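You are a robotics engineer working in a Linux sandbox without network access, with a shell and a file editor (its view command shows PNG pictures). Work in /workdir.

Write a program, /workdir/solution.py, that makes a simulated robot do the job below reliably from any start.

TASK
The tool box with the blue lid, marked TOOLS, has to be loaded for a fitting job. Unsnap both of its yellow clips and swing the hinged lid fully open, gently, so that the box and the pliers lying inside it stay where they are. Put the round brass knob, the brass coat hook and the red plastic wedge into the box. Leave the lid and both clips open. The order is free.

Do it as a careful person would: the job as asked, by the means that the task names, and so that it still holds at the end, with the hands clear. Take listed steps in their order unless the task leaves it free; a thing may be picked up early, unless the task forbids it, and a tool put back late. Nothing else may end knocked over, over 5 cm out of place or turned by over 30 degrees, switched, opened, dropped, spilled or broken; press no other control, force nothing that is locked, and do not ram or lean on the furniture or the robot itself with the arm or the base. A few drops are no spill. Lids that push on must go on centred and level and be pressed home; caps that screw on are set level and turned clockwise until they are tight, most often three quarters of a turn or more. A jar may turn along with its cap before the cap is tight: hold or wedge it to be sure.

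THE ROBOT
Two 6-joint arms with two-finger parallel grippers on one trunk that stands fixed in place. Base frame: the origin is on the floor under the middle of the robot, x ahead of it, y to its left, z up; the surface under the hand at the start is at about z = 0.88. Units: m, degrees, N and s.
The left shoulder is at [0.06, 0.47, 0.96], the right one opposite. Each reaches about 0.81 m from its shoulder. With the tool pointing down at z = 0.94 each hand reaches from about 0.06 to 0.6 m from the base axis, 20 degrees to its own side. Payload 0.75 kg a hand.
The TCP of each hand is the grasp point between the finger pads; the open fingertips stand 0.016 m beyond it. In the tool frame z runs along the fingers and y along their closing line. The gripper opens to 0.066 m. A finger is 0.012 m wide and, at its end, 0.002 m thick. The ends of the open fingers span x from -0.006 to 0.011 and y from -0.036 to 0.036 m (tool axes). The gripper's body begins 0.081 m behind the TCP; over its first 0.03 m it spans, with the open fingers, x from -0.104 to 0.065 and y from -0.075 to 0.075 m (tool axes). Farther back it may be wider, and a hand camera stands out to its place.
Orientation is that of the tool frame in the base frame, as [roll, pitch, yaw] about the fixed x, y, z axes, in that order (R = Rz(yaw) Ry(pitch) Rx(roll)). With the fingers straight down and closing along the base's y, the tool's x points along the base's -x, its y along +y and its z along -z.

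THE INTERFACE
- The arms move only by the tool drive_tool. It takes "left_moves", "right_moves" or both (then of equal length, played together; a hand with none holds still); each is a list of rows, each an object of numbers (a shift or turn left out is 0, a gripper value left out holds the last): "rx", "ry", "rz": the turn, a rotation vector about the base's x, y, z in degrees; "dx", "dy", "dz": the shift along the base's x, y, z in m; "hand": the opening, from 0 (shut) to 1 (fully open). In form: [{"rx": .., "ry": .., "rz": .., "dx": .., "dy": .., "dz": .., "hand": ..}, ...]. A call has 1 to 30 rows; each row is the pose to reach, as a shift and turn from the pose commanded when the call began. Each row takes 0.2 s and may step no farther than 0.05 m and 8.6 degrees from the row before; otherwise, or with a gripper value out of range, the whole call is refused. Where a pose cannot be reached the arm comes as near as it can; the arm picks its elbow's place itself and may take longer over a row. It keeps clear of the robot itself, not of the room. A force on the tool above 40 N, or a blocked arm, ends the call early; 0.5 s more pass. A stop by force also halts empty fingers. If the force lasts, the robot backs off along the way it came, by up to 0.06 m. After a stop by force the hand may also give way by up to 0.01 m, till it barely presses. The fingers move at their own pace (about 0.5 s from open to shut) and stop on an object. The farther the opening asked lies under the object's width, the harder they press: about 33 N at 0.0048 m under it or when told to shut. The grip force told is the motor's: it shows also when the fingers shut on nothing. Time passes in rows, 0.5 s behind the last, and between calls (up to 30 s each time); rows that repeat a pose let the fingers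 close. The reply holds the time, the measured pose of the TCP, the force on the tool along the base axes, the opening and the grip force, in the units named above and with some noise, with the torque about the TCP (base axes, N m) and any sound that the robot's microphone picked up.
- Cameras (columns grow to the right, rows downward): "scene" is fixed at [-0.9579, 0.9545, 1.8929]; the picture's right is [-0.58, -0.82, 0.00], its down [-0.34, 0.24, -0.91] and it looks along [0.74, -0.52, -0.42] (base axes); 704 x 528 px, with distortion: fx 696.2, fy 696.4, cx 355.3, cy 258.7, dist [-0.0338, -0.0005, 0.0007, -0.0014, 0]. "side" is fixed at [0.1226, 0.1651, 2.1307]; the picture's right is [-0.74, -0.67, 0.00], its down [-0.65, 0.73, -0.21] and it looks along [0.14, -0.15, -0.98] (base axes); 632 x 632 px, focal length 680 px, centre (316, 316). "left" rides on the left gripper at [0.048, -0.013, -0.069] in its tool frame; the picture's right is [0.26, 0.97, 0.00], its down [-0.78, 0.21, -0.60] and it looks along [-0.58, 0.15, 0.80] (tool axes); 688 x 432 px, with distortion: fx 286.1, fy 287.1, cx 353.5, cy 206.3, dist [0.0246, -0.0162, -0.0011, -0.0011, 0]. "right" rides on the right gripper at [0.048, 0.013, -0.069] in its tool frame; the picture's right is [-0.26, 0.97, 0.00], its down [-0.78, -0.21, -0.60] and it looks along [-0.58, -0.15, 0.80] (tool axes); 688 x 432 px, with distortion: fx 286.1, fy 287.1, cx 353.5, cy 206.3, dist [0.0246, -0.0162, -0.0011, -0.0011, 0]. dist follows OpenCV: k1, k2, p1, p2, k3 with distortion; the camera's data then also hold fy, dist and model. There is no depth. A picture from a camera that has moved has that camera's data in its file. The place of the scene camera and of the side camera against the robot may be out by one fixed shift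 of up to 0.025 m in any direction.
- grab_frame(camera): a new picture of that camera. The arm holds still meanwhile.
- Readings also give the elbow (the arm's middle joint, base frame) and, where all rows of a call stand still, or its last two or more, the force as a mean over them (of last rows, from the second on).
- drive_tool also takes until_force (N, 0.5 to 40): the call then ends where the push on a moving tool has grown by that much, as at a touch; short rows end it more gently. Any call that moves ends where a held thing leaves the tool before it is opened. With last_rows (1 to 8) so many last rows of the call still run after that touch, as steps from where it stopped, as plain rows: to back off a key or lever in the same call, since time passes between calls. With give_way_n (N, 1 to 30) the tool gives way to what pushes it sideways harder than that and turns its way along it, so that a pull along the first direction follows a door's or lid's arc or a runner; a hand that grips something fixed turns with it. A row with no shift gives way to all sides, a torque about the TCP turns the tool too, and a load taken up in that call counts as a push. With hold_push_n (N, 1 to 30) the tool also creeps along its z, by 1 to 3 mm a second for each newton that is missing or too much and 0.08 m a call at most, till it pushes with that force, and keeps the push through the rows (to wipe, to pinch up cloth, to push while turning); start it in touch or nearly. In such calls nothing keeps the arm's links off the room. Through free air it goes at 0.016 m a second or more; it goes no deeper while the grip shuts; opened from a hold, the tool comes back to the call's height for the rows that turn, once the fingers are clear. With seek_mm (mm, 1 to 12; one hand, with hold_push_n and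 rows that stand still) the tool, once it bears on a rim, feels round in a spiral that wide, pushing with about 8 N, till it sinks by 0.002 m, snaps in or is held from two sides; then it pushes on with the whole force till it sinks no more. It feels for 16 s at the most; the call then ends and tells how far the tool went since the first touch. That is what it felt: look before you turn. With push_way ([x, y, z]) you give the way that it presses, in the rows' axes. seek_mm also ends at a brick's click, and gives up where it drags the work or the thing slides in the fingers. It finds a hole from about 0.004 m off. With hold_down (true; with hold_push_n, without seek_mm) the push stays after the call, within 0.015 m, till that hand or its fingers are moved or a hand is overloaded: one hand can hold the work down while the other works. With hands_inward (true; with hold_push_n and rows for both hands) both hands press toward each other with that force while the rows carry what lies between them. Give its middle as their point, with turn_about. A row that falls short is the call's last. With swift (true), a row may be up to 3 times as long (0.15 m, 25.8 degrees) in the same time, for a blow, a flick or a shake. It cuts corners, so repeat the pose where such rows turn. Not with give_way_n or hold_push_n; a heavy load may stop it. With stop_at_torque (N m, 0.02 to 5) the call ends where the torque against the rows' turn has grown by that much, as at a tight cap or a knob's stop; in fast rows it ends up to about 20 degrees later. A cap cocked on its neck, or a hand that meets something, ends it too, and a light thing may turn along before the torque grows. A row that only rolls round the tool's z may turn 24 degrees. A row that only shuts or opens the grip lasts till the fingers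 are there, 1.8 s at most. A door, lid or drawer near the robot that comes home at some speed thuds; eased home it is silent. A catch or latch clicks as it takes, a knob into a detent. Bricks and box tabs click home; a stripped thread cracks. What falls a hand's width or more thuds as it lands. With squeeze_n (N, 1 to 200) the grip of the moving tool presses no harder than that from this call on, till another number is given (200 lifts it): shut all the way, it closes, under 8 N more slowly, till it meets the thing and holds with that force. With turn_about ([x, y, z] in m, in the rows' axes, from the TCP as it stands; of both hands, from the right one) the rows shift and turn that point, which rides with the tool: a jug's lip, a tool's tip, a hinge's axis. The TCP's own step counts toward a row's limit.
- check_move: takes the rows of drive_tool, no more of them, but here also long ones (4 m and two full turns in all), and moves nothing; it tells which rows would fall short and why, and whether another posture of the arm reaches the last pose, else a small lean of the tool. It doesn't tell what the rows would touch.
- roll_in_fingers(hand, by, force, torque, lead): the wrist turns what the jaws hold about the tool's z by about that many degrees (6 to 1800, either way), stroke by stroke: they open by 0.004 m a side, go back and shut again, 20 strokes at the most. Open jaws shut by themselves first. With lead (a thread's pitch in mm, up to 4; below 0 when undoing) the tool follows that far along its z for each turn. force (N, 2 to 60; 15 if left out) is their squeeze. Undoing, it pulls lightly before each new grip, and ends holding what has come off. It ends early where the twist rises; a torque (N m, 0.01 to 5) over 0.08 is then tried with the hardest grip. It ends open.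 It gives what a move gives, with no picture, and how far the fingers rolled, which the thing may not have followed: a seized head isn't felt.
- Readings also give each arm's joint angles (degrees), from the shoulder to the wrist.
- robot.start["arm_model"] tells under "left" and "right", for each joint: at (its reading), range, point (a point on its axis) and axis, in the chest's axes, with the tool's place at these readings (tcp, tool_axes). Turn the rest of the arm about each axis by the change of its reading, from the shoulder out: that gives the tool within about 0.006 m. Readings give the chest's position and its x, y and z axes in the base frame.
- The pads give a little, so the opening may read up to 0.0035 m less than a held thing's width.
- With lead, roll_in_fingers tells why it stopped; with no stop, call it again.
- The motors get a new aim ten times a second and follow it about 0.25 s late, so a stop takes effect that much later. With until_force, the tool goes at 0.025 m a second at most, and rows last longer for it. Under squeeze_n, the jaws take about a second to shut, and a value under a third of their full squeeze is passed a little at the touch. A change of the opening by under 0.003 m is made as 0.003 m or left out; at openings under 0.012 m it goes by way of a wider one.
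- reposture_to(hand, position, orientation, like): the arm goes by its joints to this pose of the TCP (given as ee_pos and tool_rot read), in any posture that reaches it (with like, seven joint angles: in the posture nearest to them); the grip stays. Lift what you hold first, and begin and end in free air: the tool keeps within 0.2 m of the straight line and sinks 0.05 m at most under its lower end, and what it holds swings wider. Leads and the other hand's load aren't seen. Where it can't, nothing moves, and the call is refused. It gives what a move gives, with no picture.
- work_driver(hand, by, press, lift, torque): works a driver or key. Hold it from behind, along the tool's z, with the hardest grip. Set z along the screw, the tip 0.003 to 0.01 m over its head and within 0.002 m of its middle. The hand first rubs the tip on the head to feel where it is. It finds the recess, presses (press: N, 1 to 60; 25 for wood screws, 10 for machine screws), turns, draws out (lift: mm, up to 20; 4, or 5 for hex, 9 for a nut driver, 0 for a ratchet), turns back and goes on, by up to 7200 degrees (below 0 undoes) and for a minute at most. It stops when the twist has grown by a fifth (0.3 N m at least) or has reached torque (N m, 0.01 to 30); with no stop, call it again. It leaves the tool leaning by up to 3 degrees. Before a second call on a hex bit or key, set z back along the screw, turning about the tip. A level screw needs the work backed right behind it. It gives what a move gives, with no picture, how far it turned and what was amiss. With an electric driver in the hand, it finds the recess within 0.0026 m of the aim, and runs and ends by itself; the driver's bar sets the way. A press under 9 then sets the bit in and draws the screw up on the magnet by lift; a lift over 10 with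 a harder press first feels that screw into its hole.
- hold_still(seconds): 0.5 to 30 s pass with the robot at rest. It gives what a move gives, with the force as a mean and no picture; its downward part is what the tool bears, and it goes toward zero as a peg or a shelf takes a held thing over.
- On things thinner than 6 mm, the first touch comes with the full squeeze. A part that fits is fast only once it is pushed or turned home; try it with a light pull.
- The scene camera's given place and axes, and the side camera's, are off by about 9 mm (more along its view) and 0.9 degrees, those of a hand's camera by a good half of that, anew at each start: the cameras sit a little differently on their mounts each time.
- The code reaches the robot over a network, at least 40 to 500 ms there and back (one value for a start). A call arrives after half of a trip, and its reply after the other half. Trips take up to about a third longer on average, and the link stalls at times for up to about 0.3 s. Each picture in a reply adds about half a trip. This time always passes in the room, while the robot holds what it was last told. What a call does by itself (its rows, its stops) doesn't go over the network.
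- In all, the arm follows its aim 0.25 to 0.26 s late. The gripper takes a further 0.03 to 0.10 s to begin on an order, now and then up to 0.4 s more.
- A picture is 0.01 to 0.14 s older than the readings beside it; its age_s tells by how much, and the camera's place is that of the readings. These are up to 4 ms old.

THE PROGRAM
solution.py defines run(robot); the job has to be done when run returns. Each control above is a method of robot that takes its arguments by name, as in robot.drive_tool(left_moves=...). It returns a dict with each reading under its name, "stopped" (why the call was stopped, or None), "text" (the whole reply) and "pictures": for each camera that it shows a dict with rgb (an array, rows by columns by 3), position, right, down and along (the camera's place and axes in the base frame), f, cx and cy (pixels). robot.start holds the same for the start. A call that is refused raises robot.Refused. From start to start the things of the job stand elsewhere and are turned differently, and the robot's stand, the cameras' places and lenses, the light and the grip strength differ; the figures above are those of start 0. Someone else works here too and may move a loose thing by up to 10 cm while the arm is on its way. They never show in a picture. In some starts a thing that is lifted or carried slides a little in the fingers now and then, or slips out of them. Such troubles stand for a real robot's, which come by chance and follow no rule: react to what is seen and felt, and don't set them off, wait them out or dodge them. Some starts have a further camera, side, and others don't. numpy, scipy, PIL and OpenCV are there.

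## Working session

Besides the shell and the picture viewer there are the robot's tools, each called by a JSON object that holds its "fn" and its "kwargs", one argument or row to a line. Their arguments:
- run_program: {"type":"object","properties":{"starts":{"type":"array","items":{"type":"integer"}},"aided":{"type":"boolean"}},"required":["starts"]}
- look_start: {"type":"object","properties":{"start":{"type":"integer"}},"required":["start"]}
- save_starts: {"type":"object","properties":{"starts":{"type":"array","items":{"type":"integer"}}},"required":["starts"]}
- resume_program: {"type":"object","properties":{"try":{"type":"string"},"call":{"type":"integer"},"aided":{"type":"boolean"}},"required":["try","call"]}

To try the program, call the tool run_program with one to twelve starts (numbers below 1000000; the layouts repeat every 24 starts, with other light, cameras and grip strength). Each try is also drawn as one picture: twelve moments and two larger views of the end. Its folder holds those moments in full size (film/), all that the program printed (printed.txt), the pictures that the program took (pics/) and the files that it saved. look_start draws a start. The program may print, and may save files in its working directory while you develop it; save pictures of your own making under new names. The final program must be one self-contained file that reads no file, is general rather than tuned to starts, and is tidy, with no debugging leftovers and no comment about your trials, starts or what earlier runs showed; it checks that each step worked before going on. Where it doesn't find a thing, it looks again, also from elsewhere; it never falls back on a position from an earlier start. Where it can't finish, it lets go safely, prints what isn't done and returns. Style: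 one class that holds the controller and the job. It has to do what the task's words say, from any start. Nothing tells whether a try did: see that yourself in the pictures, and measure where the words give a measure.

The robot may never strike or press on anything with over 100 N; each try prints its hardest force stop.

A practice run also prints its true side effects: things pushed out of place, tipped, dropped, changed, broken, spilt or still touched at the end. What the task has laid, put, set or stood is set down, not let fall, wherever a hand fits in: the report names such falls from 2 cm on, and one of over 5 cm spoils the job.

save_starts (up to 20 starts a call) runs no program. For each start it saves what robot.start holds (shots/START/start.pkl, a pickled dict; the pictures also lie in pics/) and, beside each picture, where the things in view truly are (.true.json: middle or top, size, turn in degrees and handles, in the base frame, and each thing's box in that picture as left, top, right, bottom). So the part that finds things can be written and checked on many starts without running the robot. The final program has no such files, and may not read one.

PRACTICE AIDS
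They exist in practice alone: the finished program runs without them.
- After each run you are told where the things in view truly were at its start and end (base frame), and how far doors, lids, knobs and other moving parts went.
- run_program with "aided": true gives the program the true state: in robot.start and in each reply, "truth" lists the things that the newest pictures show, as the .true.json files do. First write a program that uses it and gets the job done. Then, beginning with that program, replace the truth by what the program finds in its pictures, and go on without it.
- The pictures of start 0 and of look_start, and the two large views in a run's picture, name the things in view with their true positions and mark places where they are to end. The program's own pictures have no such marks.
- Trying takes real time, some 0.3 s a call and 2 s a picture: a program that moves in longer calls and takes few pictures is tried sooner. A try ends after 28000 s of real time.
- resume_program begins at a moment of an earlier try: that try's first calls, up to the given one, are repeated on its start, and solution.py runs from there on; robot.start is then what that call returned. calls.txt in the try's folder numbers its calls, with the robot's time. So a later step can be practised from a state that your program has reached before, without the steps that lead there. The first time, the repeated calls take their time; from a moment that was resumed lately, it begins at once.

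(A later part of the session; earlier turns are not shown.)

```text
truly, at the start (base frame, m): tool box left latch middle [0.291, -0.018, 1.006], turned to 0.0 degrees (shut 0.0, open 90.0); tool box right latch middle [0.291, -0.258, 1.006], turned to 0.0 degrees (shut 0.0, open 90.0); tool box lid middle [0.408, -0.138, 1.048], turned to -0.0 degrees (shut 0.0, open 100.0); cabinet knob middle [0.268, -0.396, 0.892], turned -60.0 degrees; tool box middle [0.41, -0.138, 0.96], turned -90.0 degrees; coat hook middle [0.452, 0.236, 0.887], turned -51.0 degrees; levelling wedge middle [0.536, -0.571, 0.887], turned -173.0 degrees; screw cup middle [0.37, 0.422, 0.92], turned -90.0 degrees; parts cup middle [0.37, -0.61, 0.92], turned -90.0 degrees; small wire connector drawer middle [0.667, 0.428, 1.202], slid to 0.0 (shut 0.0, open 0.111); tiny wire connector drawer middle [0.667, 0.524, 1.202], slid to 0.0 (shut 0.0, open 0.111); large angle bracket drawer middle [0.667, -0.432, 1.1], slid to 0.0 (shut 0.0, open 0.111); small metric fluted dowel drawer middle [0.667, 0.428, 1.1], slid to 0.0 (shut 0.0, open 0.111); tiny metric fluted dowel drawer middle [0.667, 0.524, 1.1], slid to 0.0 (shut 0.0, open 0.111); small metric wire connector drawer middle [0.667, -0.528, 1.1], slid to 0.0 (shut 0.0, open 0.111); small door bumper drawer middle [0.667, 0.428, 1.268], slid to -0.0 (shut 0.0, open 0.111)
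truly, at the end (base frame, m): tool box left latch middle [0.29, -0.012, 1.0], turned to 90.0 degrees (shut 0.0, open 90.0); tool box right latch middle [0.289, -0.264, 1.0], turned to 90.0 degrees (shut 0.0, open 90.0); tool box lid middle [0.539, -0.139, 1.143], turned to 100.0 degrees (shut 0.0, open 100.0); cabinet knob middle [0.447, -0.252, 0.897], turned -120.0 degrees; tool box middle [0.408, -0.138, 0.96], turned -90.0 degrees; coat hook middle [0.409, -0.001, 0.892], turned 85.0 degrees; levelling wedge middle [0.387, -0.263, 0.892], turned 139.0 degrees; pliers middle [0.401, -0.139, 0.893], turned -90.0 degrees; screw cup middle [0.37, 0.422, 0.92], turned -90.0 degrees; parts cup middle [0.37, -0.61, 0.92], turned -90.0 degrees; small wire connector drawer middle [0.667, 0.428, 1.202], slid to 0.0 (shut 0.0, open 0.111); tiny wire connector drawer middle [0.667, 0.524, 1.202], slid to 0.0 (shut 0.0, open 0.111); small metric fluted dowel drawer middle [0.667, 0.428, 1.1], slid to 0.0 (shut 0.0, open 0.111); tiny metric fluted dowel drawer middle [0.667, 0.524, 1.1], slid to 0.0 (shut 0.0, open 0.111); large angle bracket drawer middle [0.667, -0.432, 1.1], slid to 0.0 (shut 0.0, open 0.111); small metric wire connector drawer middle [0.667, -0.528, 1.1], slid to 0.0 (shut 0.0, open 0.111)
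truly, parts that move: tool box left latch turns from 0 (shut) to 90 (open) degrees: 0 at the start, 0 to 90 on the way, 90 at the end; tool box right latch turns from 0 (shut) to 90 (open) degrees: 0 at the start, 0 to 90 on the way, 90 at the end; tool box lid turns from 0 (shut) to 100 (open) degrees: -0 at the start, -0 to 100 on the way, 100 at the end; small wire connector drawer slides from 0 (shut) to 111 (open) mm: 0 at the start, 0 to 0 on the way, 0 at the end; tiny wire connector drawer slides from 0 (shut) to 111 (open) mm: 0 at the start, 0 to 0 on the way, 0 at the end; large angle bracket drawer slides from 0 (shut) to 111 (open) mm: 0 at the start, 0 to 0 on the way, 0 at the end; small metric fluted dowel drawer slides from 0 (shut) to 111 (open) mm: 0 at the start, 0 to 0 on the way, 0 at the end; tiny metric fluted dowel drawer slides from 0 (shut) to 111 (open) mm: 0 at the start, 0 to 0 on the way, 0 at the end
The box is open and loaded.

start 2419: the program ran to its end; ended at 389 s after 195 calls; force stops 0; side effects: none; picture: runs/049_start2419/film.png
truly, at the start (base frame, m): tool box left latch middle [0.341, -0.003, 1.006], turned to 0.0 degrees (shut 0.0, open 90.0); tool box right latch middle [0.341, -0.243, 1.006], turned to 0.0 degrees (shut 0.0, open 90.0); tool box lid middle [0.458, -0.123, 1.048], turned to -0.0 degrees (shut 0.0, open 100.0); cabinet knob middle [0.35, -0.401, 0.892], turned -140.0 degrees; tool box middle [0.46, -0.123, 0.96], turned -90.0 degrees; coat hook middle [0.451, 0.165, 0.887], turned -173.0 degrees; levelling wedge middle [0.487, -0.467, 0.887], turned -132.0 degrees; screw cup middle [0.42, 0.437, 0.92], turned -90.0 degrees; parts cup middle [0.42, -0.61, 0.92], turned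 -90.0 degrees; large angle bracket middle [0.685, -0.415, 1.102], turned 9.0 degrees; large angle bracket middle [0.683, -0.451, 1.102], turned -172.0 degrees; small wire connector drawer middle [0.717, 0.428, 1.202], slid to 0.0 (shut 0.0, open 0.111); small metric fluted dowel drawer middle [0.717, 0.428, 1.1], slid to 0.0 (shut 0.0, open 0.111); tiny wire connector drawer middle [0.717, 0.524, 1.202], slid to 0.0 (shut 0.0, open 0.111); large angle bracket drawer middle [0.717, -0.432, 1.1], slid to 0.0 (shut 0.0, open 0.111); tiny metric fluted dowel drawer middle [0.717, 0.524, 1.1], slid to 0.0 (shut 0.0, open 0.111)
truly, at the end (base frame, m): tool box left latch middle [0.338, 0.0, 1.0], turned to 90.0 degrees (shut 0.0, open 90.0); tool box right latch middle [0.34, -0.252, 1.0], turned to 90.0 degrees (shut 0.0, open 90.0); tool box lid middle [0.589, -0.124, 1.143], turned to 100.0 degrees (shut 0.0, open 100.0); cabinet knob middle [0.509, -0.017, 0.897], turned -149.0 degrees; tool box middle [0.458, -0.125, 0.96], turned -90.0 degrees; coat hook middle [0.457, 0.0, 0.892], turned -92.0 degrees; levelling wedge middle [0.493, -0.249, 0.892], turned 56.0 degrees; pliers middle [0.45, -0.126, 0.893], turned -89.0 degrees; screw cup middle [0.42, 0.437, 0.92], turned -90.0 degrees; parts cup middle [0.42, -0.61, 0.92], turned -90.0 degrees; large angle bracket middle [0.685, -0.415, 1.102], turned 9.0 degrees; large angle bracket middle [0.683, -0.451, 1.102], turned -172.0 degrees; large angle bracket drawer middle [0.717, -0.432, 1.1], slid to 0.0 (shut 0.0, open 0.111); small wire connector drawer middle [0.717, 0.428, 1.202], slid to 0.0 (shut 0.0, open 0.111); tiny wire connector drawer middle [0.717, 0.524, 1.202], slid to 0.0 (shut 0.0, open 0.111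); small metric wire connector drawer middle [0.717, -0.528, 1.1], slid to 0.0 (shut 0.0, open 0.111)
truly, parts that move: tool box left latch turns from 0 (shut) to 90 (open) degrees: 0 at the start, 0 to 90 on the way, 90 at the end; tool box right latch turns from 0 (shut) to 90 (open) degrees: 0 at the start, 0 to 90 on the way, 90 at the end; tool box lid turns from 0 (shut) to 100 (open) degrees: -0 at the start, -0 to 100 on the way, 100 at the end; small wire connector drawer slides from 0 (shut) to 111 (open) mm: 0 at the start, 0 to 0 on the way, 0 at the end; small metric fluted dowel drawer slides from 0 (shut) to 111 (open) mm: 0 at the start, 0 to 0 on the way, 0 at the end; tiny wire connector drawer slides from 0 (shut) to 111 (open) mm: 0 at the start, 0 to 0 on the way, 0 at the end; large angle bracket drawer slides from 0 (shut) to 111 (open) mm: 0 at the start, 0 to 0 on the way, 0 at the end; tiny metric fluted dowel drawer slides from 0 (shut) to 111 (open) mm: 0 at the start, 0 to 0 on the way, 0 at the end
The box is open and loaded.

start 2420: the program ran to its end; ended at 378 s after 201 calls; force stops 0; side effects: none; picture: runs/049_start2420/film.png
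truly, at the start (base frame, m): tool box left latch middle [0.291, 0.038, 1.006], turned to 0.0 degrees (shut 0.0, open 90.0); tool box right latch middle [0.291, -0.202, 1.006], turned to 0.0 degrees (shut 0.0, open 90.0); tool box lid middle [0.408, -0.082, 1.048], turned to -0.0 degrees (shut 0.0, open 100.0); cabinet knob middle [0.348, -0.475, 0.892], turned -146.0 degrees; tool box middle [0.41, -0.082, 0.96], turned -90.0 degrees; coat hook middle [0.396, 0.209, 0.887], turned 168.0 degrees; levelling wedge middle [0.447, -0.393, 0.887], turned 111.0 degrees; screw cup middle [0.37, 0.478, 0.92], turned -90.0 degrees; large angle bracket middle [0.635, -0.515, 1.102], turned 9.0 degrees; parts cup middle [0.37, -0.71, 0.92], turned -90.0 degrees; tiny wire connector drawer middle [0.667, 0.424, 1.202], slid to 0.0 (shut 0.0, open 0.111); small angle bracket drawer middle [0.667, -0.436, 1.1], slid to 0.0 (shut 0.0, open 0.111); tiny metric fluted dowel drawer middle [0.667, 0.424, 1.1], slid to 0.0 (shut 0.0, open 0.111); large angle bracket drawer middle [0.667, -0.532, 1.1], slid to 0.0 (shut 0.0, open 0.111); large metric shelf pin middle [0.618, -0.525, 0.959], turned 95.0 degrees; small metric wall anchor drawer middle [0.667, -0.436, 1.034], slid to -0.0 (shut 0.0, open 0.111)
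truly, at the end (base frame, m): tool box left latch middle [0.29, 0.041, 1.0], turned to 90.0 degrees (shut 0.0, open 90.0); tool box right latch middle [0.291, -0.211, 1.0], turned to 90.0 degrees (shut 0.0, open 90.0); tool box lid middle [0.54, -0.083, 1.143], turned to 100.0 degrees (shut 0.0, open 100.0); cabinet knob middle [0.41, -0.212, 0.897], turned -49.0 degrees; tool box middle [0.409, -0.084, 0.96], turned -90.0 degrees; coat hook middle [0.438, 0.044, 0.892], turned 91.0 degrees; levelling wedge middle [0.466, -0.208, 0.892], turned -84.0 degrees; pliers middle [0.402, -0.085, 0.893], turned -90.0 degrees; screw cup middle [0.37, 0.478, 0.92], turned -90.0 degrees; large angle bracket middle [0.635, -0.515, 1.102], turned 9.0 degrees; parts cup middle [0.37, -0.71, 0.92], turned -90.0 degrees; small angle bracket drawer middle [0.667, -0.436, 1.1], slid to 0.0 (shut 0.0, open 0.111); tiny wire connector drawer middle [0.667, 0.424, 1.202], slid to 0.0 (shut 0.0, open 0.111); large angle bracket drawer middle [0.667, -0.532, 1.1], slid to 0.0 (shut 0.0, open 0.111); tiny metric fluted dowel drawer middle [0.667, 0.424, 1.1], slid to 0.0 (shut 0.0, open 0.111); large metric shelf pin middle [0.618, -0.525, 0.959], turned 95.0 degrees
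truly, parts that move: tool box left latch turns from 0 (shut) to 90 (open) degrees: 0 at the start, 0 to 90 on the way, 90 at the end; tool box right latch turns from 0 (shut) to 90 (open) degrees: 0 at the start, 0 to 90 on the way, 90 at the end; tool box lid turns from 0 (shut) to 100 (open) degrees: -0 at the start, -0 to 100 on the way, 100 at the end; tiny wire connector drawer slides from 0 (shut) to 111 (open) mm: 0 at the start, 0 to 0 on the way, 0 at the end; small angle bracket drawer slides from 0 (shut) to 111 (open) mm: 0 at the start, 0 to 0 on the way, 0 at the end; tiny metric fluted dowel drawer slides from 0 (shut) to 111 (open) mm: 0 at the start, 0 to 0 on the way, 0 at the end; large angle bracket drawer slides from 0 (shut) to 111 (open) mm: 0 at the start, 0 to 0 on the way, 0 at the end; small metric wall anchor drawer slides from 0 (shut) to 111 (open) mm: -0 at the start, -0 to -0 on the way, -0 at the end
The box is open and loaded.

start 2421: the program ran to its end; ended at 327 s after 188 calls; force stops 0; side effects: none; picture: runs/049_start2421/film.png
truly, at the start (base frame, m): tool box left latch middle [0.291, 0.217, 1.006], turned to 0.0 degrees (shut 0.0, open 90.0); tool box right latch middle [0.291, -0.023, 1.006], turned to 0.0 degrees (shut 0.0, open 90.0); tool box lid middle [0.408, 0.097, 1.048], turned to -0.0 degrees (shut 0.0, open 100.0); cabinet knob middle [0.41, -0.226, 0.892], turned 78.0 degrees; tool box middle [0.41, 0.097, 0.96], turned -90.0 degrees; coat hook middle [0.363, 0.393, 0.887], turned 177.0 degrees; levelling wedge middle [0.549, -0.295, 0.887], turned -10.0 degrees; parts cup middle [0.37, -0.51, 0.92], turned -90.0 degrees; screw cup middle [0.37, 0.657, 0.92], turned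 -90.0 degrees; large angle bracket middle [0.633, -0.351, 1.102], turned -172.0 degrees; large angle bracket middle [0.635, -0.315, 1.102], turned 9.0 degrees; medium wire connector drawer middle [0.667, 0.432, 1.202], slid to 0.0 (shut 0.0, open 0.111); medium metric fluted dowel drawer middle [0.667, 0.432, 1.1], slid to -0.0 (shut 0.0, open 0.111); small metric wire connector drawer middle [0.667, -0.428, 1.1], slid to 0.0 (shut 0.0, open 0.111); large metric wire connector drawer middle [0.667, -0.524, 1.1], slid to 0.0 (shut 0.0, open 0.111); small wire connector drawer middle [0.667, 0.528, 1.202], slid to 0.0 (shut 0.0, open 0.111)
truly, at the end (base frame, m): tool box left latch middle [0.289, 0.222, 1.0], turned to 90.0 degrees (shut 0.0, open 90.0); tool box right latch middle [0.29, -0.03, 1.0], turned to 90.0 degrees (shut 0.0, open 90.0); tool box lid middle [0.539, 0.097, 1.143], turned to 100.0 degrees (shut 0.0, open 100.0); cabinet knob middle [0.454, 0.048, 0.897], turned 86.0 degrees; tool box middle [0.408, 0.097, 0.96], turned -90.0 degrees; coat hook middle [0.409, 0.232, 0.892], turned -92.0 degrees; levelling wedge middle [0.455, -0.031, 0.892], turned -88.0 degrees; pliers middle [0.401, 0.096, 0.893], turned -90.0 degrees; parts cup middle [0.37, -0.51, 0.92], turned -90.0 degrees; screw cup middle [0.37, 0.657, 0.92], turned -90.0 degrees; large angle bracket middle [0.635, -0.315, 1.102], turned 9.0 degrees; large angle bracket middle [0.633, -0.351, 1.102], turned -172.0 degrees; medium wire connector drawer middle [0.667, 0.432, 1.202], slid to 0.0 (shut 0.0, open 0.111); small metric wire connector drawer middle [0.667, -0.428, 1.1], slid to 0.0 (shut 0.0, open 0.111); medium metric fluted dowel drawer middle [0.667, 0.432, 1.1], slid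 to -0.0 (shut 0.0, open 0.111); small wire connector drawer middle [0.667, 0.528, 1.202], slid to 0.0 (shut 0.0, open 0.111)
truly, parts that move: tool box left latch turns from 0 (shut) to 90 (open) degrees: 0 at the start, 0 to 90 on the way, 90 at the end; tool box right latch turns from 0 (shut) to 90 (open) degrees: 0 at the start, 0 to 90 on the way, 90 at the end; tool box lid turns from 0 (shut) to 100 (open) degrees: -0 at the start, -0 to 100 on the way, 100 at the end; medium wire connector drawer slides from 0 (shut) to 111 (open) mm: 0 at the start, 0 to 0 on the way, 0 at the end; medium metric fluted dowel drawer slides from 0 (shut) to 111 (open) mm: -0 at the start, -0 to -0 on the way, -0 at the end; small metric wire connector drawer slides from 0 (shut) to 111 (open) mm: 0 at the start, 0 to 0 on the way, 0 at the end; large metric wire connector drawer slides from 0 (shut) to 111 (open) mm: 0 at the start, 0 to 0 on the way, 0 at the end; small wire connector drawer slides from 0 (shut) to 111 (open) mm: 0 at the start, 0 to 0 on the way, 0 at the end
The box is open and loaded.

start 2422: the program ran to its end; ended at 338 s after 168 calls; force stops 0; side effects: none; picture: runs/049_start2422/film.png
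truly, at the start (base frame, m): tool box left latch middle [0.291, 0.192, 1.006], turned to 0.0 degrees (shut 0.0, open 90.0); tool box right latch middle [0.291, -0.048, 1.006], turned to 0.0 degrees (shut 0.0, open 90.0); tool box lid middle [0.408, 0.072, 1.048], turned to -0.0 degrees (shut 0.0, open 100.0); cabinet knob middle [0.378, -0.292, 0.892], turned 148.0 degrees; tool box middle [0.41, 0.072, 0.96], turned -90.0 degrees; coat hook middle [0.371, 0.404, 0.887], turned -90.0 degrees; levelling wedge middle [0.53, -0.39, 0.887], turned -28.0 degrees; parts cup middle [0.37, -0.56, 0.92], turned -90.0 degrees; screw cup middle [0.37, 0.632, 0.92], turned -90.0 degrees; medium loose tenon middle [0.636, 0.402, 1.025], turned -7.0 degrees; small wire connector drawer middle [0.667, 0.478, 1.202], slid to 0.0 (shut 0.0, open 0.111); small metric fluted dowel drawer middle [0.667, 0.478, 1.1], slid to 0.0 (shut 0.0, open 0.111); small metric wire connector drawer middle [0.667, -0.478, 1.1], slid to 0.0 (shut 0.0, open 0.111); medium wire connector drawer middle [0.667, 0.382, 1.202], slid to 0.0 (shut 0.0, open 0.111); medium metric fluted dowel drawer middle [0.667, 0.382, 1.1], slid to -0.0 (shut 0.0, open 0.111); large angle bracket drawer middle [0.667, -0.382, 1.1], slid to 0.0 (shut 0.0, open 0.111)
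truly, at the end (base frame, m): tool box left latch middle [0.29, 0.198, 1.0], turned to 90.0 degrees (shut 0.0, open 90.0); tool box right latch middle [0.29, -0.054, 1.0], turned to 90.0 degrees (shut 0.0, open 90.0); tool box lid middle [0.539, 0.072, 1.143], turned to 100.0 degrees (shut 0.0, open 100.0); cabinet knob middle [0.459, 0.03, 0.897], turned 83.0 degrees; tool box middle [0.409, 0.072, 0.96], turned -90.0 degrees; coat hook middle [0.408, 0.207, 0.892], turned 88.0 degrees; levelling wedge middle [0.46, -0.051, 0.892], turned -84.0 degrees; pliers middle [0.401, 0.071, 0.893], turned -90.0 degrees; parts cup middle [0.37, -0.56, 0.92], turned -90.0 degrees; screw cup middle [0.37, 0.632, 0.92], turned -90.0 degrees; medium loose tenon middle [0.636, 0.402, 1.025], turned -7.0 degrees; small wire connector drawer middle [0.667, 0.478, 1.202], slid to 0.0 (shut 0.0, open 0.111); small metric fluted dowel drawer middle [0.667, 0.478, 1.1], slid to 0.0 (shut 0.0, open 0.111); small metric wire connector drawer middle [0.667, -0.478, 1.1], slid to 0.0 (shut 0.0, open 0.111); medium wire connector drawer middle [0.667, 0.382, 1.202], slid to 0.0 (shut 0.0, open 0.111); medium metric fluted dowel drawer middle [0.667, 0.382, 1.1], slid to -0.0 (shut 0.0, open 0.111)
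truly, parts that move: tool box left latch turns from 0 (shut) to 90 (open) degrees: 0 at the start, 0 to 90 on the way, 90 at the end; tool box right latch turns from 0 (shut) to 90 (open) degrees: 0 at the start, 0 to 90 on the way, 90 at the end; tool box lid turns from 0 (shut) to 100 (open) degrees: -0 at the start, -0 to 100 on the way, 100 at the end; small wire connector drawer slides from 0 (shut) to 111 (open) mm: 0 at the start, 0 to 0 on the way, 0 at the end; small metric fluted dowel drawer slides from 0 (shut) to 111 (open) mm: 0 at the start, 0 to 0 on the way, 0 at the end; small metric wire connector drawer slides from 0 (shut) to 111 (open) mm: 0 at the start, 0 to 0 on the way, 0 at the end; medium wire connector drawer slides from 0 (shut) to 111 (open) mm: 0 at the start, 0 to 0 on the way, 0 at the end; medium metric fluted dowel drawer slides from 0 (shut) to 111 (open) mm: -0 at the start, -0 to -0 on the way, -0 at the end
The box is open and loaded.

start 2423: the program ran to its end; ended at 326 s after 176 calls; force stops 0; side effects: none; picture: runs/049_start2423/film.png
truly, at the start (base frame, m): tool box left latch middle [0.291, 0.203, 1.006], turned to 0.0 degrees (shut 0.0, open 90.0); tool box right latch middle [0.291, -0.037, 1.006], turned to 0.0 degrees (shut 0.0, open 90.0); tool box lid middle [0.408, 0.083, 1.048], turned to -0.0 degrees (shut 0.0, open 100.0); cabinet knob middle [0.326, -0.223, 0.892], turned 89.0 degrees; tool box middle [0.41, 0.083, 0.96], turned -90.0 degrees; coat hook middle [0.313, 0.414, 0.887], turned 87.0 degrees; levelling wedge middle [0.455, -0.371, 0.887], turned 87.0 degrees; parts cup middle [0.37, -0.51, 0.92], turned -90.0 degrees; screw cup middle [0.37, 0.643, 0.92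], turned -90.0 degrees; large angle bracket middle [0.635, -0.315, 1.102], turned 9.0 degrees; large angle bracket middle [0.633, -0.351, 1.102], turned -172.0 degrees; large metric wire connector middle [0.654, -0.545, 1.101], turned -90.0 degrees; medium wire connector drawer middle [0.667, 0.432, 1.202], slid to 0.0 (shut 0.0, open 0.111); small metric wire connector drawer middle [0.667, -0.428, 1.1], slid to 0.0 (shut 0.0, open 0.111); medium metric fluted dowel drawer middle [0.667, 0.432, 1.1], slid to -0.0 (shut 0.0, open 0.111); small wire connector drawer middle [0.667, 0.528, 1.202], slid to 0.0 (shut 0.0, open 0.111)
truly, at the end (base frame, m): tool box left latch middle [0.29, 0.214, 1.0], turned to 90.0 degrees (shut 0.0, open 90.0); tool box right latch middle [0.288, -0.039, 1.0], turned to 90.0 degrees (shut 0.0, open 90.0); tool box lid middle [0.538, 0.085, 1.143], turned to 100.0 degrees (shut 0.0, open 100.0); cabinet knob middle [0.46, 0.055, 0.897], turned 22.0 degrees; tool box middle [0.408, 0.086, 0.96], turned -91.0 degrees; coat hook middle [0.407, 0.218, 0.892], turned -92.0 degrees; levelling wedge middle [0.452, -0.021, 0.892], turned 89.0 degrees; pliers middle [0.4, 0.086, 0.893], turned -90.0 degrees; parts cup middle [0.37, -0.51, 0.92], turned -90.0 degrees; screw cup middle [0.37, 0.643, 0.92], turned -90.0 degrees; medium wire connector drawer middle [0.667, 0.432, 1.202], slid to 0.0 (shut 0.0, open 0.111); medium metric fluted dowel drawer middle [0.667, 0.432, 1.1], slid to -0.0 (shut 0.0, open 0.111); small wire connector drawer middle [0.667, 0.528, 1.202], slid to 0.0 (shut 0.0, open 0.111); small metric fluted dowel drawer middle [0.667, 0.528, 1.1], slid to 0.0 (shut 0.0, open 0.111); large metric wire connector middle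 [0.654, -0.545, 1.101], turned -90.0 degrees; large angle bracket middle [0.633, -0.351, 1.102], turned -172.0 degrees
truly, parts that move: tool box left latch turns from 0 (shut) to 90 (open) degrees: 0 at the start, 0 to 90 on the way, 90 at the end; tool box right latch turns from 0 (shut) to 90 (open) degrees: 0 at the start, 0 to 90 on the way, 90 at the end; tool box lid turns from 0 (shut) to 100 (open) degrees: -0 at the start, -0 to 100 on the way, 100 at the end; medium wire connector drawer slides from 0 (shut) to 111 (open) mm: 0 at the start, 0 to 0 on the way, 0 at the end; small metric wire connector drawer slides from 0 (shut) to 111 (open) mm: 0 at the start, 0 to 0 on the way, 0 at the end; medium metric fluted dowel drawer slides from 0 (shut) to 111 (open) mm: -0 at the start, -0 to -0 on the way, -0 at the end; small wire connector drawer slides from 0 (shut) to 111 (open) mm: 0 at the start, 0 to 0 on the way, 0 at the end; small door bumper drawer slides from 0 (shut) to 111 (open) mm: -0 at the start, -0 to -0 on the way, -0 at the end
The box is open and loaded.
```

```bash
cd /workdir && cat src/*.py | cmp - solution.py && echo same && cp solution.py final_049.py && wc solution.py && grep -n -i -E "truth|debug|open\(|pickle|start 0|trial|imwrite|np\.save" solution.py | head -20; grep -n "^class \|^def " solution.py
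```

```text
same
 1196  8074 67517 solution.py
65:def unit(vector):
69:def turn(axis, angle):
79:def frame(z, x):
86:def flip(matrix):
90:def apply(matrix, vector):
94:def grid(*ranges):
98:def block(low, high, origin=np.zeros(3), axes=np.eye(3)):
104:def distance_to(blocks, points):
115:def price(*concerns):
121:def corners(cuboid, margin=0.0):
126:def lathe(*profile):
132:def bent_rod(radius, *bends):
137:def resting(parts, axis=0, degrees=0):
173:class ToolBoxJob:
1195:def run(robot):
```

{"fn": "run_program", "kwargs": {
  "starts": [2400,2401,2403,2404,2406,2407,2408,2409,2414,2415,2417,2418]
}}

```text
start 2400: the program ran to its end; ended at 344 s after 171 calls; force stops 0; side effects: none; picture: runs/050_start2400/film.png
truly, at the start (base frame, m): tool box left latch middle [0.291, 0.23, 1.006], turned to 0.0 degrees (shut 0.0, open 90.0); tool box right latch middle [0.291, -0.01, 1.006], turned to 0.0 degrees (shut 0.0, open 90.0); tool box lid middle [0.408, 0.11, 1.048], turned to -0.0 degrees (shut 0.0, open 100.0); cabinet knob middle [0.388, -0.169, 0.892], turned -65.0 degrees; tool box middle [0.41, 0.11, 0.96], turned -90.0 degrees; coat hook middle [0.38, 0.414, 0.887], turned -33.0 degrees; levelling wedge middle [0.348, -0.329, 0.887], turned 41.0 degrees; parts cup middle [0.37, -0.51, 0.92], turned -90.0 degrees; screw cup middle [0.37, 0.67, 0.92], turned -90.0 degrees; large angle bracket middle [0.635, -0.315, 1.102], turned 9.0 degrees; medium wire connector drawer middle [0.667, 0.432, 1.202], slid to 0.0 (shut 0.0, open 0.111); small metric wire connector drawer middle [0.667, -0.428, 1.1], slid to 0.0 (shut 0.0, open 0.111); medium metric fluted dowel drawer middle [0.667, 0.432, 1.1], slid to -0.0 (shut 0.0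, open 0.111); small wire connector drawer middle [0.667, 0.528, 1.202], slid to 0.0 (shut 0.0, open 0.111); large metric wire connector drawer middle [0.667, -0.524, 1.1], slid to 0.0 (shut 0.0, open 0.111); small metric fluted dowel drawer middle [0.667, 0.528, 1.1], slid to 0.0 (shut 0.0, open 0.111)
truly, at the end (base frame, m): tool box left latch middle [0.29, 0.238, 1.0], turned to 90.0 degrees (shut 0.0, open 90.0); tool box right latch middle [0.29, -0.014, 1.0], turned to 90.0 degrees (shut 0.0, open 90.0); tool box lid middle [0.539, 0.112, 1.143], turned to 100.0 degrees (shut 0.0, open 100.0); cabinet knob middle [0.47, 0.09, 0.897], turned -76.0 degrees; tool box middle [0.409, 0.112, 0.96], turned -90.0 degrees; coat hook middle [0.409, 0.25, 0.892], turned 88.0 degrees; levelling wedge middle [0.458, 0.005, 0.892], turned 92.0 degrees; pliers middle [0.401, 0.111, 0.893], turned -90.0 degrees; parts cup middle [0.37, -0.51, 0.92], turned -90.0 degrees; screw cup middle [0.37, 0.67, 0.92], turned -90.0 degrees; medium wire connector drawer middle [0.667, 0.432, 1.202], slid to 0.0 (shut 0.0, open 0.111); medium metric fluted dowel drawer middle [0.667, 0.432, 1.1], slid to -0.0 (shut 0.0, open 0.111); small wire connector drawer middle [0.667, 0.528, 1.202], slid to 0.0 (shut 0.0, open 0.111); small metric fluted dowel drawer middle [0.667, 0.528, 1.1], slid to 0.0 (shut 0.0, open 0.111); large angle bracket middle [0.635, -0.315, 1.102], turned 9.0 degrees; medium door bumper drawer middle [0.667, 0.432, 1.268], slid to 0.0 (shut 0.0, open 0.111)
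truly, parts that move: tool box left latch turns from 0 (shut) to 90 (open) degrees: 0 at the start, 0 to 90 on the way, 90 at the end; tool box right latch turns from 0 (shut) to 90 (open) degrees: 0 at the start, 0 to 90 on the way, 90 at the end; tool box lid turns from 0 (shut) to 100 (open) degrees: -0 at the start, -0 to 100 on the way, 100 at the end; medium wire connector drawer slides from 0 (shut) to 111 (open) mm: 0 at the start, 0 to 0 on the way, 0 at the end; small metric wire connector drawer slides from 0 (shut) to 111 (open) mm: 0 at the start, 0 to 0 on the way, 0 at the end; medium metric fluted dowel drawer slides from 0 (shut) to 111 (open) mm: -0 at the start, -0 to -0 on the way, -0 at the end; small wire connector drawer slides from 0 (shut) to 111 (open) mm: 0 at the start, 0 to 0 on the way, 0 at the end; large metric wire connector drawer slides from 0 (shut) to 111 (open) mm: 0 at the start, 0 to 0 on the way, 0 at the end
The box is open and loaded.

start 2401: the program ran to its end; ended at 300 s after 165 calls; force stops 0; side effects: none; picture: runs/050_start2401/film.png
truly, at the start (base frame, m): tool box left latch middle [0.291, 0.061, 1.006], turned to 0.0 degrees (shut 0.0, open 90.0); tool box right latch middle [0.291, -0.179, 1.006], turned to 0.0 degrees (shut 0.0, open 90.0); tool box lid middle [0.408, -0.059, 1.048], turned to -0.0 degrees (shut 0.0, open 100.0); cabinet knob middle [0.382, -0.343, 0.892], turned -174.0 degrees; tool box middle [0.41, -0.059, 0.96], turned -90.0 degrees; coat hook middle [0.308, 0.238, 0.887], turned -34.0 degrees; levelling wedge middle [0.373, -0.516, 0.887], turned 119.0 degrees; screw cup middle [0.37, 0.501, 0.92], turned -90.0 degrees; parts cup middle [0.37,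 -0.66, 0.92], turned -90.0 degrees; small angle bracket middle [0.617, -0.366, 1.098], turned -86.0 degrees; tiny wire connector drawer middle [0.667, 0.474, 1.202], slid to 0.0 (shut 0.0, open 0.111); tiny metric fluted dowel drawer middle [0.667, 0.474, 1.1], slid to 0.0 (shut 0.0, open 0.111); large angle bracket drawer middle [0.667, -0.482, 1.1], slid to 0.0 (shut 0.0, open 0.111); large metric shelf pin middle [0.618, -0.475, 0.959], turned 95.0 degrees; small wire connector drawer middle [0.667, 0.378, 1.202], slid to 0.0 (shut 0.0, open 0.111); small angle bracket drawer middle [0.667, -0.386, 1.1], slid to 0.0 (shut 0.0, open 0.111)
truly, at the end (base frame, m): tool box left latch middle [0.288, 0.058, 1.0], turned to 90.0 degrees (shut 0.0, open 90.0); tool box right latch middle [0.294, -0.194, 1.0], turned to 90.0 degrees (shut 0.0, open 90.0); tool box lid middle [0.54, -0.062, 1.143], turned to 100.0 degrees (shut 0.0, open 100.0); cabinet knob middle [0.392, 0.087, 0.897], turned 174.0 degrees; tool box middle [0.41, -0.065, 0.96], turned -89.0 degrees; coat hook middle [0.44, 0.064, 0.892], turned 58.0 degrees; levelling wedge middle [0.374, -0.182, 0.892], turned 122.0 degrees; pliers middle [0.402, -0.066, 0.893], turned -89.0 degrees; screw cup middle [0.37, 0.501, 0.92], turned -90.0 degrees; parts cup middle [0.37, -0.66, 0.92], turned -90.0 degrees; small angle bracket middle [0.617, -0.366, 1.098], turned -86.0 degrees; large angle bracket drawer middle [0.667, -0.482, 1.1], slid to 0.0 (shut 0.0, open 0.111); large metric shelf pin middle [0.618, -0.475, 0.959], turned 95.0 degrees; small angle bracket drawer middle [0.667, -0.386, 1.1], slid to 0.0 (shut 0.0, open 0.111); tiny wire connector drawer middle [0.667, 0.474, 1.202], slid to 0.0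 (shut 0.0, open 0.111); tiny metric fluted dowel drawer middle [0.667, 0.474, 1.1], slid to 0.0 (shut 0.0, open 0.111)
truly, parts that move: tool box left latch turns from 0 (shut) to 90 (open) degrees: 0 at the start, 0 to 90 on the way, 90 at the end; tool box right latch turns from 0 (shut) to 90 (open) degrees: 0 at the start, 0 to 90 on the way, 90 at the end; tool box lid turns from 0 (shut) to 100 (open) degrees: -0 at the start, -0 to 100 on the way, 100 at the end; tiny wire connector drawer slides from 0 (shut) to 111 (open) mm: 0 at the start, 0 to 0 on the way, 0 at the end; tiny metric fluted dowel drawer slides from 0 (shut) to 111 (open) mm: 0 at the start, 0 to 0 on the way, 0 at the end; large angle bracket drawer slides from 0 (shut) to 111 (open) mm: 0 at the start, 0 to 0 on the way, 0 at the end; small wire connector drawer slides from 0 (shut) to 111 (open) mm: 0 at the start, 0 to 0 on the way, 0 at the end; small angle bracket drawer slides from 0 (shut) to 111 (open) mm: 0 at the start, 0 to 0 on the way, 0 at the end
The box is open and loaded.

start 2403: the program ran to its end; ended at 360 s after 191 calls; force stops 0; side effects: none; picture: runs/050_start2403/film.png
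truly, at the start (base frame, m): tool box left latch middle [0.252, 0.17, 1.006], turned to 0.0 degrees (shut 0.0, open 90.0); tool box right latch middle [0.252, -0.07, 1.006], turned to 0.0 degrees (shut 0.0, open 90.0); tool box lid middle [0.369, 0.05, 1.048], turned to -0.0 degrees (shut 0.0, open 100.0); cabinet knob middle [0.278, -0.258, 0.892], turned 71.0 degrees; tool box middle [0.371, 0.05, 0.96], turned -90.0 degrees; coat hook middle [0.444, 0.376, 0.887], turned -96.0 degrees; levelling wedge middle [0.536, -0.366, 0.887], turned 155.0 degrees; parts cup middle [0.37, -0.51, 0.92], turned -90.0 degrees; screw cup middle [0.331, 0.61, 0.92], turned -90.0 degrees; medium loose tenon middle [0.636, 0.452, 1.025], turned -7.0 degrees; large angle bracket middle [0.635, -0.315, 1.102], turned 9.0 degrees; large angle bracket middle [0.633, -0.351, 1.102], turned -172.0 degrees; large wire connector middle [0.642, 0.337, 1.2], turned 101.0 degrees; medium wire connector drawer middle [0.667, 0.432, 1.202], slid to 0.0 (shut 0.0, open 0.111); medium metric fluted dowel drawer middle [0.667, 0.432, 1.1], slid to -0.0 (shut 0.0, open 0.111); small metric wire connector drawer middle [0.667, -0.428, 1.1], slid to 0.0 (shut 0.0, open 0.111)
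truly, at the end (base frame, m): tool box left latch middle [0.251, 0.175, 1.0], turned to 90.0 degrees (shut 0.0, open 90.0); tool box right latch middle [0.252, -0.077, 1.0], turned to 90.0 degrees (shut 0.0, open 90.0); tool box lid middle [0.501, 0.05, 1.143], turned to 100.0 degrees (shut 0.0, open 100.0); cabinet knob middle [0.321, -0.038, 0.897], turned 85.0 degrees; tool box middle [0.37, 0.05, 0.96], turned -90.0 degrees; coat hook middle [0.37, 0.189, 0.892], turned 87.0 degrees; levelling wedge middle [0.408, -0.074, 0.892], turned 57.0 degrees; pliers middle [0.362, 0.049, 0.893], turned -90.0 degrees; parts cup middle [0.37, -0.51, 0.92], turned -90.0 degrees; screw cup middle [0.331, 0.61, 0.92], turned -90.0 degrees; medium loose tenon middle [0.636, 0.452, 1.025], turned -7.0 degrees; large angle bracket middle [0.633, -0.351, 1.102], turned -172.0 degrees; large angle bracket middle [0.635, -0.315, 1.102], turned 9.0 degrees; large wire connector middle [0.642, 0.337, 1.2], turned 101.0 degrees; small metric wire connector drawer middle [0.667, -0.428, 1.1], slid to 0.0 (shut 0.0, open 0.111); large metric wire connector drawer middle [0.667, -0.524, 1.1], slid to 0.0 (shut 0.0, open 0.111)
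truly, parts that move: tool box left latch turns from 0 (shut) to 90 (open) degrees: 0 at the start, 0 to 90 on the way, 90 at the end; tool box right latch turns from 0 (shut) to 90 (open) degrees: 0 at the start, 0 to 90 on the way, 90 at the end; tool box lid turns from 0 (shut) to 100 (open) degrees: -0 at the start, -0 to 100 on the way, 100 at the end; medium wire connector drawer slides from 0 (shut) to 111 (open) mm: 0 at the start, 0 to 0 on the way, 0 at the end; medium metric fluted dowel drawer slides from 0 (shut) to 111 (open) mm: -0 at the start, -0 to -0 on the way, -0 at the end; small metric wire connector drawer slides from 0 (shut) to 111 (open) mm: 0 at the start, 0 to 0 on the way, 0 at the end; small wire connector drawer slides from 0 (shut) to 111 (open) mm: 0 at the start, 0 to 0 on the way, 0 at the end; small door bumper drawer slides from 0 (shut) to 111 (open) mm: -0 at the start, -0 to -0 on the way, -0 at the end
The box is open and loaded.

start 2404: the program ran to its end; ended at 302 s after 169 calls; force stops 0; side effects: none; picture: runs/050_start2404/film.png
truly, at the start (base frame, m): tool box left latch middle [0.291, 0.193, 1.006], turned to 0.0 degrees (shut 0.0, open 90.0); tool box right latch middle [0.291, -0.047, 1.006], turned to 0.0 degrees (shut 0.0, open 90.0); tool box lid middle [0.408, 0.073, 1.048], turned to -0.0 degrees (shut 0.0, open 100.0); cabinet knob middle [0.358, -0.26, 0.892], turned 35.0 degrees; tool box middle [0.41, 0.073, 0.96], turned -90.0 degrees; coat hook middle [0.331, 0.36, 0.887], turned -178.0 degrees; levelling wedge middle [0.443, -0.337, 0.887], turned 179.0 degrees; parts cup middle [0.37, -0.56, 0.92], turned -90.0 degrees; screw cup middle [0.37, 0.633, 0.92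], turned -90.0 degrees; small wire connector drawer middle [0.667, 0.478, 1.202], slid to 0.0 (shut 0.0, open 0.111); small metric fluted dowel drawer middle [0.667, 0.478, 1.1], slid to 0.0 (shut 0.0, open 0.111); small metric wire connector drawer middle [0.667, -0.478, 1.1], slid to 0.0 (shut 0.0, open 0.111); medium wire connector drawer middle [0.667, 0.382, 1.202], slid to 0.0 (shut 0.0, open 0.111); medium metric fluted dowel drawer middle [0.667, 0.382, 1.1], slid to -0.0 (shut 0.0, open 0.111); large angle bracket drawer middle [0.667, -0.382, 1.1], slid to 0.0 (shut 0.0, open 0.111); tiny wire connector drawer middle [0.667, 0.574, 1.202], slid to 0.0 (shut 0.0, open 0.111)
truly, at the end (base frame, m): tool box left latch middle [0.289, 0.199, 1.0], turned to 90.0 degrees (shut 0.0, open 90.0); tool box right latch middle [0.29, -0.053, 1.0], turned to 90.0 degrees (shut 0.0, open 90.0); tool box lid middle [0.539, 0.074, 1.143], turned to 100.0 degrees (shut 0.0, open 100.0); cabinet knob middle [0.466, 0.047, 0.897], turned -33.0 degrees; tool box middle [0.408, 0.073, 0.96], turned -90.0 degrees; coat hook middle [0.407, 0.216, 0.892], turned -95.0 degrees; levelling wedge middle [0.46, -0.032, 0.892], turned 90.0 degrees; pliers middle [0.401, 0.072, 0.893], turned -90.0 degrees; parts cup middle [0.37, -0.56, 0.92], turned -90.0 degrees; screw cup middle [0.37, 0.633, 0.92], turned -90.0 degrees; small wire connector drawer middle [0.667, 0.478, 1.202], slid to 0.0 (shut 0.0, open 0.111); small metric fluted dowel drawer middle [0.667, 0.478, 1.1], slid to 0.0 (shut 0.0, open 0.111); small metric wire connector drawer middle [0.667, -0.478, 1.1], slid to 0.0 (shut 0.0, open 0.111); medium wire connector drawer middle [0.667, 0.382, 1.202], slid to 0.0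 (shut 0.0, open 0.111); medium metric fluted dowel drawer middle [0.667, 0.382, 1.1], slid to -0.0 (shut 0.0, open 0.111); small door bumper drawer middle [0.667, 0.478, 1.268], slid to -0.0 (shut 0.0, open 0.111)
truly, parts that move: tool box left latch turns from 0 (shut) to 90 (open) degrees: 0 at the start, 0 to 90 on the way, 90 at the end; tool box right latch turns from 0 (shut) to 90 (open) degrees: 0 at the start, 0 to 90 on the way, 90 at the end; tool box lid turns from 0 (shut) to 100 (open) degrees: -0 at the start, -0 to 100 on the way, 100 at the end; small wire connector drawer slides from 0 (shut) to 111 (open) mm: 0 at the start, 0 to 0 on the way, 0 at the end; small metric fluted dowel drawer slides from 0 (shut) to 111 (open) mm: 0 at the start, 0 to 0 on the way, 0 at the end; small metric wire connector drawer slides from 0 (shut) to 111 (open) mm: 0 at the start, 0 to 0 on the way, 0 at the end; medium wire connector drawer slides from 0 (shut) to 111 (open) mm: 0 at the start, 0 to 0 on the way, 0 at the end; medium metric fluted dowel drawer slides from 0 (shut) to 111 (open) mm: -0 at the start, -0 to -0 on the way, -0 at the end
The box is open and loaded.

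start 2406: the program ran to its end; ended at 360 s after 161 calls; force stops 0; side effects: none; picture: runs/050_start2406/film.png
truly, at the start (base frame, m): tool box left latch middle [0.291, 0.063, 1.006], turned to 0.0 degrees (shut 0.0, open 90.0); tool box right latch middle [0.291, -0.177, 1.006], turned to 0.0 degrees (shut 0.0, open 90.0); tool box lid middle [0.408, -0.057, 1.048], turned to -0.0 degrees (shut 0.0, open 100.0); cabinet knob middle [0.35, -0.367, 0.892], turned 28.0 degrees; tool box middle [0.41, -0.057, 0.96], turned -90.0 degrees; coat hook middle [0.327, 0.283, 0.887], turned 98.0 degrees; levelling wedge middle [0.45, -0.431, 0.887], turned 102.0 degrees; screw cup middle [0.37, 0.503, 0.92], turned -90.0 degrees; parts cup middle [0.37, -0.56, 0.92], turned -90.0 degrees; small wire connector drawer middle [0.667, 0.478, 1.202], slid to 0.0 (shut 0.0, open 0.111); small metric fluted dowel drawer middle [0.667, 0.478, 1.1], slid to 0.0 (shut 0.0, open 0.111); small metric wire connector drawer middle [0.667, -0.478, 1.1], slid to 0.0 (shut 0.0, open 0.111); medium wire connector drawer middle [0.667, 0.382, 1.202], slid to 0.0 (shut 0.0, open 0.111); tiny wire connector drawer middle [0.667, 0.574, 1.202], slid to 0.0 (shut 0.0, open 0.111); large angle bracket drawer middle [0.667, -0.382, 1.1], slid to 0.0 (shut 0.0, open 0.111); small door bumper drawer middle [0.667, 0.478, 1.268], slid to -0.0 (shut 0.0, open 0.111)
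truly, at the end (base frame, m): tool box left latch middle [0.29, 0.07, 1.0], turned to 90.0 degrees (shut 0.0, open 90.0); tool box right latch middle [0.29, -0.183, 1.0], turned to 90.0 degrees (shut 0.0, open 90.0); tool box lid middle [0.54, -0.056, 1.143], turned to 100.0 degrees (shut 0.0, open 100.0); cabinet knob middle [0.395, 0.091, 0.897], turned -13.0 degrees; tool box middle [0.409, -0.056, 0.96], turned -90.0 degrees; coat hook middle [0.454, 0.069, 0.892], turned -122.0 degrees; levelling wedge middle [0.448, -0.179, 0.892], turned 58.0 degrees; pliers middle [0.402, -0.057, 0.893], turned -90.0 degrees; screw cup middle [0.37, 0.503, 0.92], turned -90.0 degrees; parts cup middle [0.37, -0.56, 0.92], turned -90.0 degrees; small metric wire connector drawer middle [0.667, -0.478, 1.1], slid to 0.0 (shut 0.0, open 0.111); small wire connector drawer middle [0.667, 0.478, 1.202], slid to 0.0 (shut 0.0, open 0.111); small metric fluted dowel drawer middle [0.667, 0.478, 1.1], slid to 0.0 (shut 0.0, open 0.111); large angle bracket drawer middle [0.667, -0.382, 1.1], slid to 0.0 (shut 0.0, open 0.111); medium wire connector drawer middle [0.667, 0.382, 1.202], slid to 0.0 (shut 0.0, open 0.111); large metric wire connector drawer middle [0.667, -0.574, 1.1], slid to 0.0 (shut 0.0, open 0.111)
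truly, parts that move: tool box left latch turns from 0 (shut) to 90 (open) degrees: 0 at the start, 0 to 90 on the way, 90 at the end; tool box right latch turns from 0 (shut) to 90 (open) degrees: 0 at the start, 0 to 90 on the way, 90 at the end; tool box lid turns from 0 (shut) to 100 (open) degrees: -0 at the start, -0 to 100 on the way, 100 at the end; small wire connector drawer slides from 0 (shut) to 111 (open) mm: 0 at the start, 0 to 0 on the way, 0 at the end; small metric fluted dowel drawer slides from 0 (shut) to 111 (open) mm: 0 at the start, 0 to 0 on the way, 0 at the end; small metric wire connector drawer slides from 0 (shut) to 111 (open) mm: 0 at the start, 0 to 0 on the way, 0 at the end; medium wire connector drawer slides from 0 (shut) to 111 (open) mm: 0 at the start, 0 to 0 on the way, 0 at the end; tiny wire connector drawer slides from 0 (shut) to 111 (open) mm: 0 at the start, 0 to 0 on the way, 0 at the end
The box is open and loaded.

start 2407: the program ran to its end; ended at 287 s after 168 calls; force stops 0; side effects: none; picture: runs/050_start2407/film.png
truly, at the start (base frame, m): tool box left latch middle [0.291, 0.214, 1.006], turned to 0.0 degrees (shut 0.0, open 90.0); tool box right latch middle [0.291, -0.026, 1.006], turned to 0.0 degrees (shut 0.0, open 90.0); tool box lid middle [0.408, 0.094, 1.048], turned to -0.0 degrees (shut 0.0, open 100.0); cabinet knob middle [0.44, -0.215, 0.892], turned -141.0 degrees; tool box middle [0.41, 0.094, 0.96], turned -90.0 degrees; coat hook middle [0.303, 0.406, 0.887], turned 174.0 degrees; levelling wedge middle [0.371, -0.304, 0.887], turned 13.0 degrees; parts cup middle [0.37, -0.51, 0.92], turned -90.0 degrees; screw cup middle [0.37, 0.654, 0.92], turned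 -90.0 degrees; large angle bracket middle [0.633, -0.351, 1.102], turned -172.0 degrees; medium wire connector drawer middle [0.667, 0.432, 1.202], slid to 0.0 (shut 0.0, open 0.111); medium metric fluted dowel drawer middle [0.667, 0.432, 1.1], slid to -0.0 (shut 0.0, open 0.111); small metric wire connector drawer middle [0.667, -0.428, 1.1], slid to 0.0 (shut 0.0, open 0.111); small wire connector drawer middle [0.667, 0.528, 1.202], slid to 0.0 (shut 0.0, open 0.111); large metric wire connector drawer middle [0.667, -0.524, 1.1], slid to 0.0 (shut 0.0, open 0.111); small metric fluted dowel drawer middle [0.667, 0.528, 1.1], slid to 0.0 (shut 0.0, open 0.111)
truly, at the end (base frame, m): tool box left latch middle [0.294, 0.224, 1.0], turned to 90.0 degrees (shut 0.0, open 90.0); tool box right latch middle [0.291, -0.028, 1.0], turned to 90.0 degrees (shut 0.0, open 90.0); tool box lid middle [0.542, 0.096, 1.143], turned to 100.0 degrees (shut 0.0, open 100.0); cabinet knob middle [0.473, 0.077, 0.897], turned 115.0 degrees; tool box middle [0.411, 0.097, 0.96], turned -91.0 degrees; coat hook middle [0.413, 0.229, 0.892], turned 86.0 degrees; levelling wedge middle [0.458, -0.011, 0.892], turned 87.0 degrees; pliers middle [0.404, 0.096, 0.893], turned -91.0 degrees; parts cup middle [0.37, -0.51, 0.92], turned -90.0 degrees; screw cup middle [0.37, 0.654, 0.92], turned -90.0 degrees; large angle bracket middle [0.633, -0.351, 1.102], turned -172.0 degrees; medium wire connector drawer middle [0.667, 0.432, 1.202], slid to 0.0 (shut 0.0, open 0.111); medium metric fluted dowel drawer middle [0.667, 0.432, 1.1], slid to -0.0 (shut 0.0, open 0.111); small wire connector drawer middle [0.667, 0.528, 1.202], slid to 0.0 (shut 0.0, open 0.111); small metric fluted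 dowel drawer middle [0.667, 0.528, 1.1], slid to 0.0 (shut 0.0, open 0.111); small metric wire connector drawer middle [0.667, -0.428, 1.1], slid to 0.0 (shut 0.0, open 0.111)
truly, parts that move: tool box left latch turns from 0 (shut) to 90 (open) degrees: 0 at the start, 0 to 90 on the way, 90 at the end; tool box right latch turns from 0 (shut) to 90 (open) degrees: 0 at the start, 0 to 90 on the way, 90 at the end; tool box lid turns from 0 (shut) to 100 (open) degrees: -0 at the start, -0 to 100 on the way, 100 at the end; medium wire connector drawer slides from 0 (shut) to 111 (open) mm: 0 at the start, 0 to 0 on the way, 0 at the end; medium metric fluted dowel drawer slides from 0 (shut) to 111 (open) mm: -0 at the start, -0 to -0 on the way, -0 at the end; small metric wire connector drawer slides from 0 (shut) to 111 (open) mm: 0 at the start, 0 to 0 on the way, 0 at the end; small wire connector drawer slides from 0 (shut) to 111 (open) mm: 0 at the start, 0 to 0 on the way, 0 at the end; large metric wire connector drawer slides from 0 (shut) to 111 (open) mm: 0 at the start, 0 to 0 on the way, 0 at the end
The box is open and loaded.

start 2408: the program ran to its end; ended at 311 s after 167 calls; force stops 0; side effects: none; picture: runs/050_start2408/film.png
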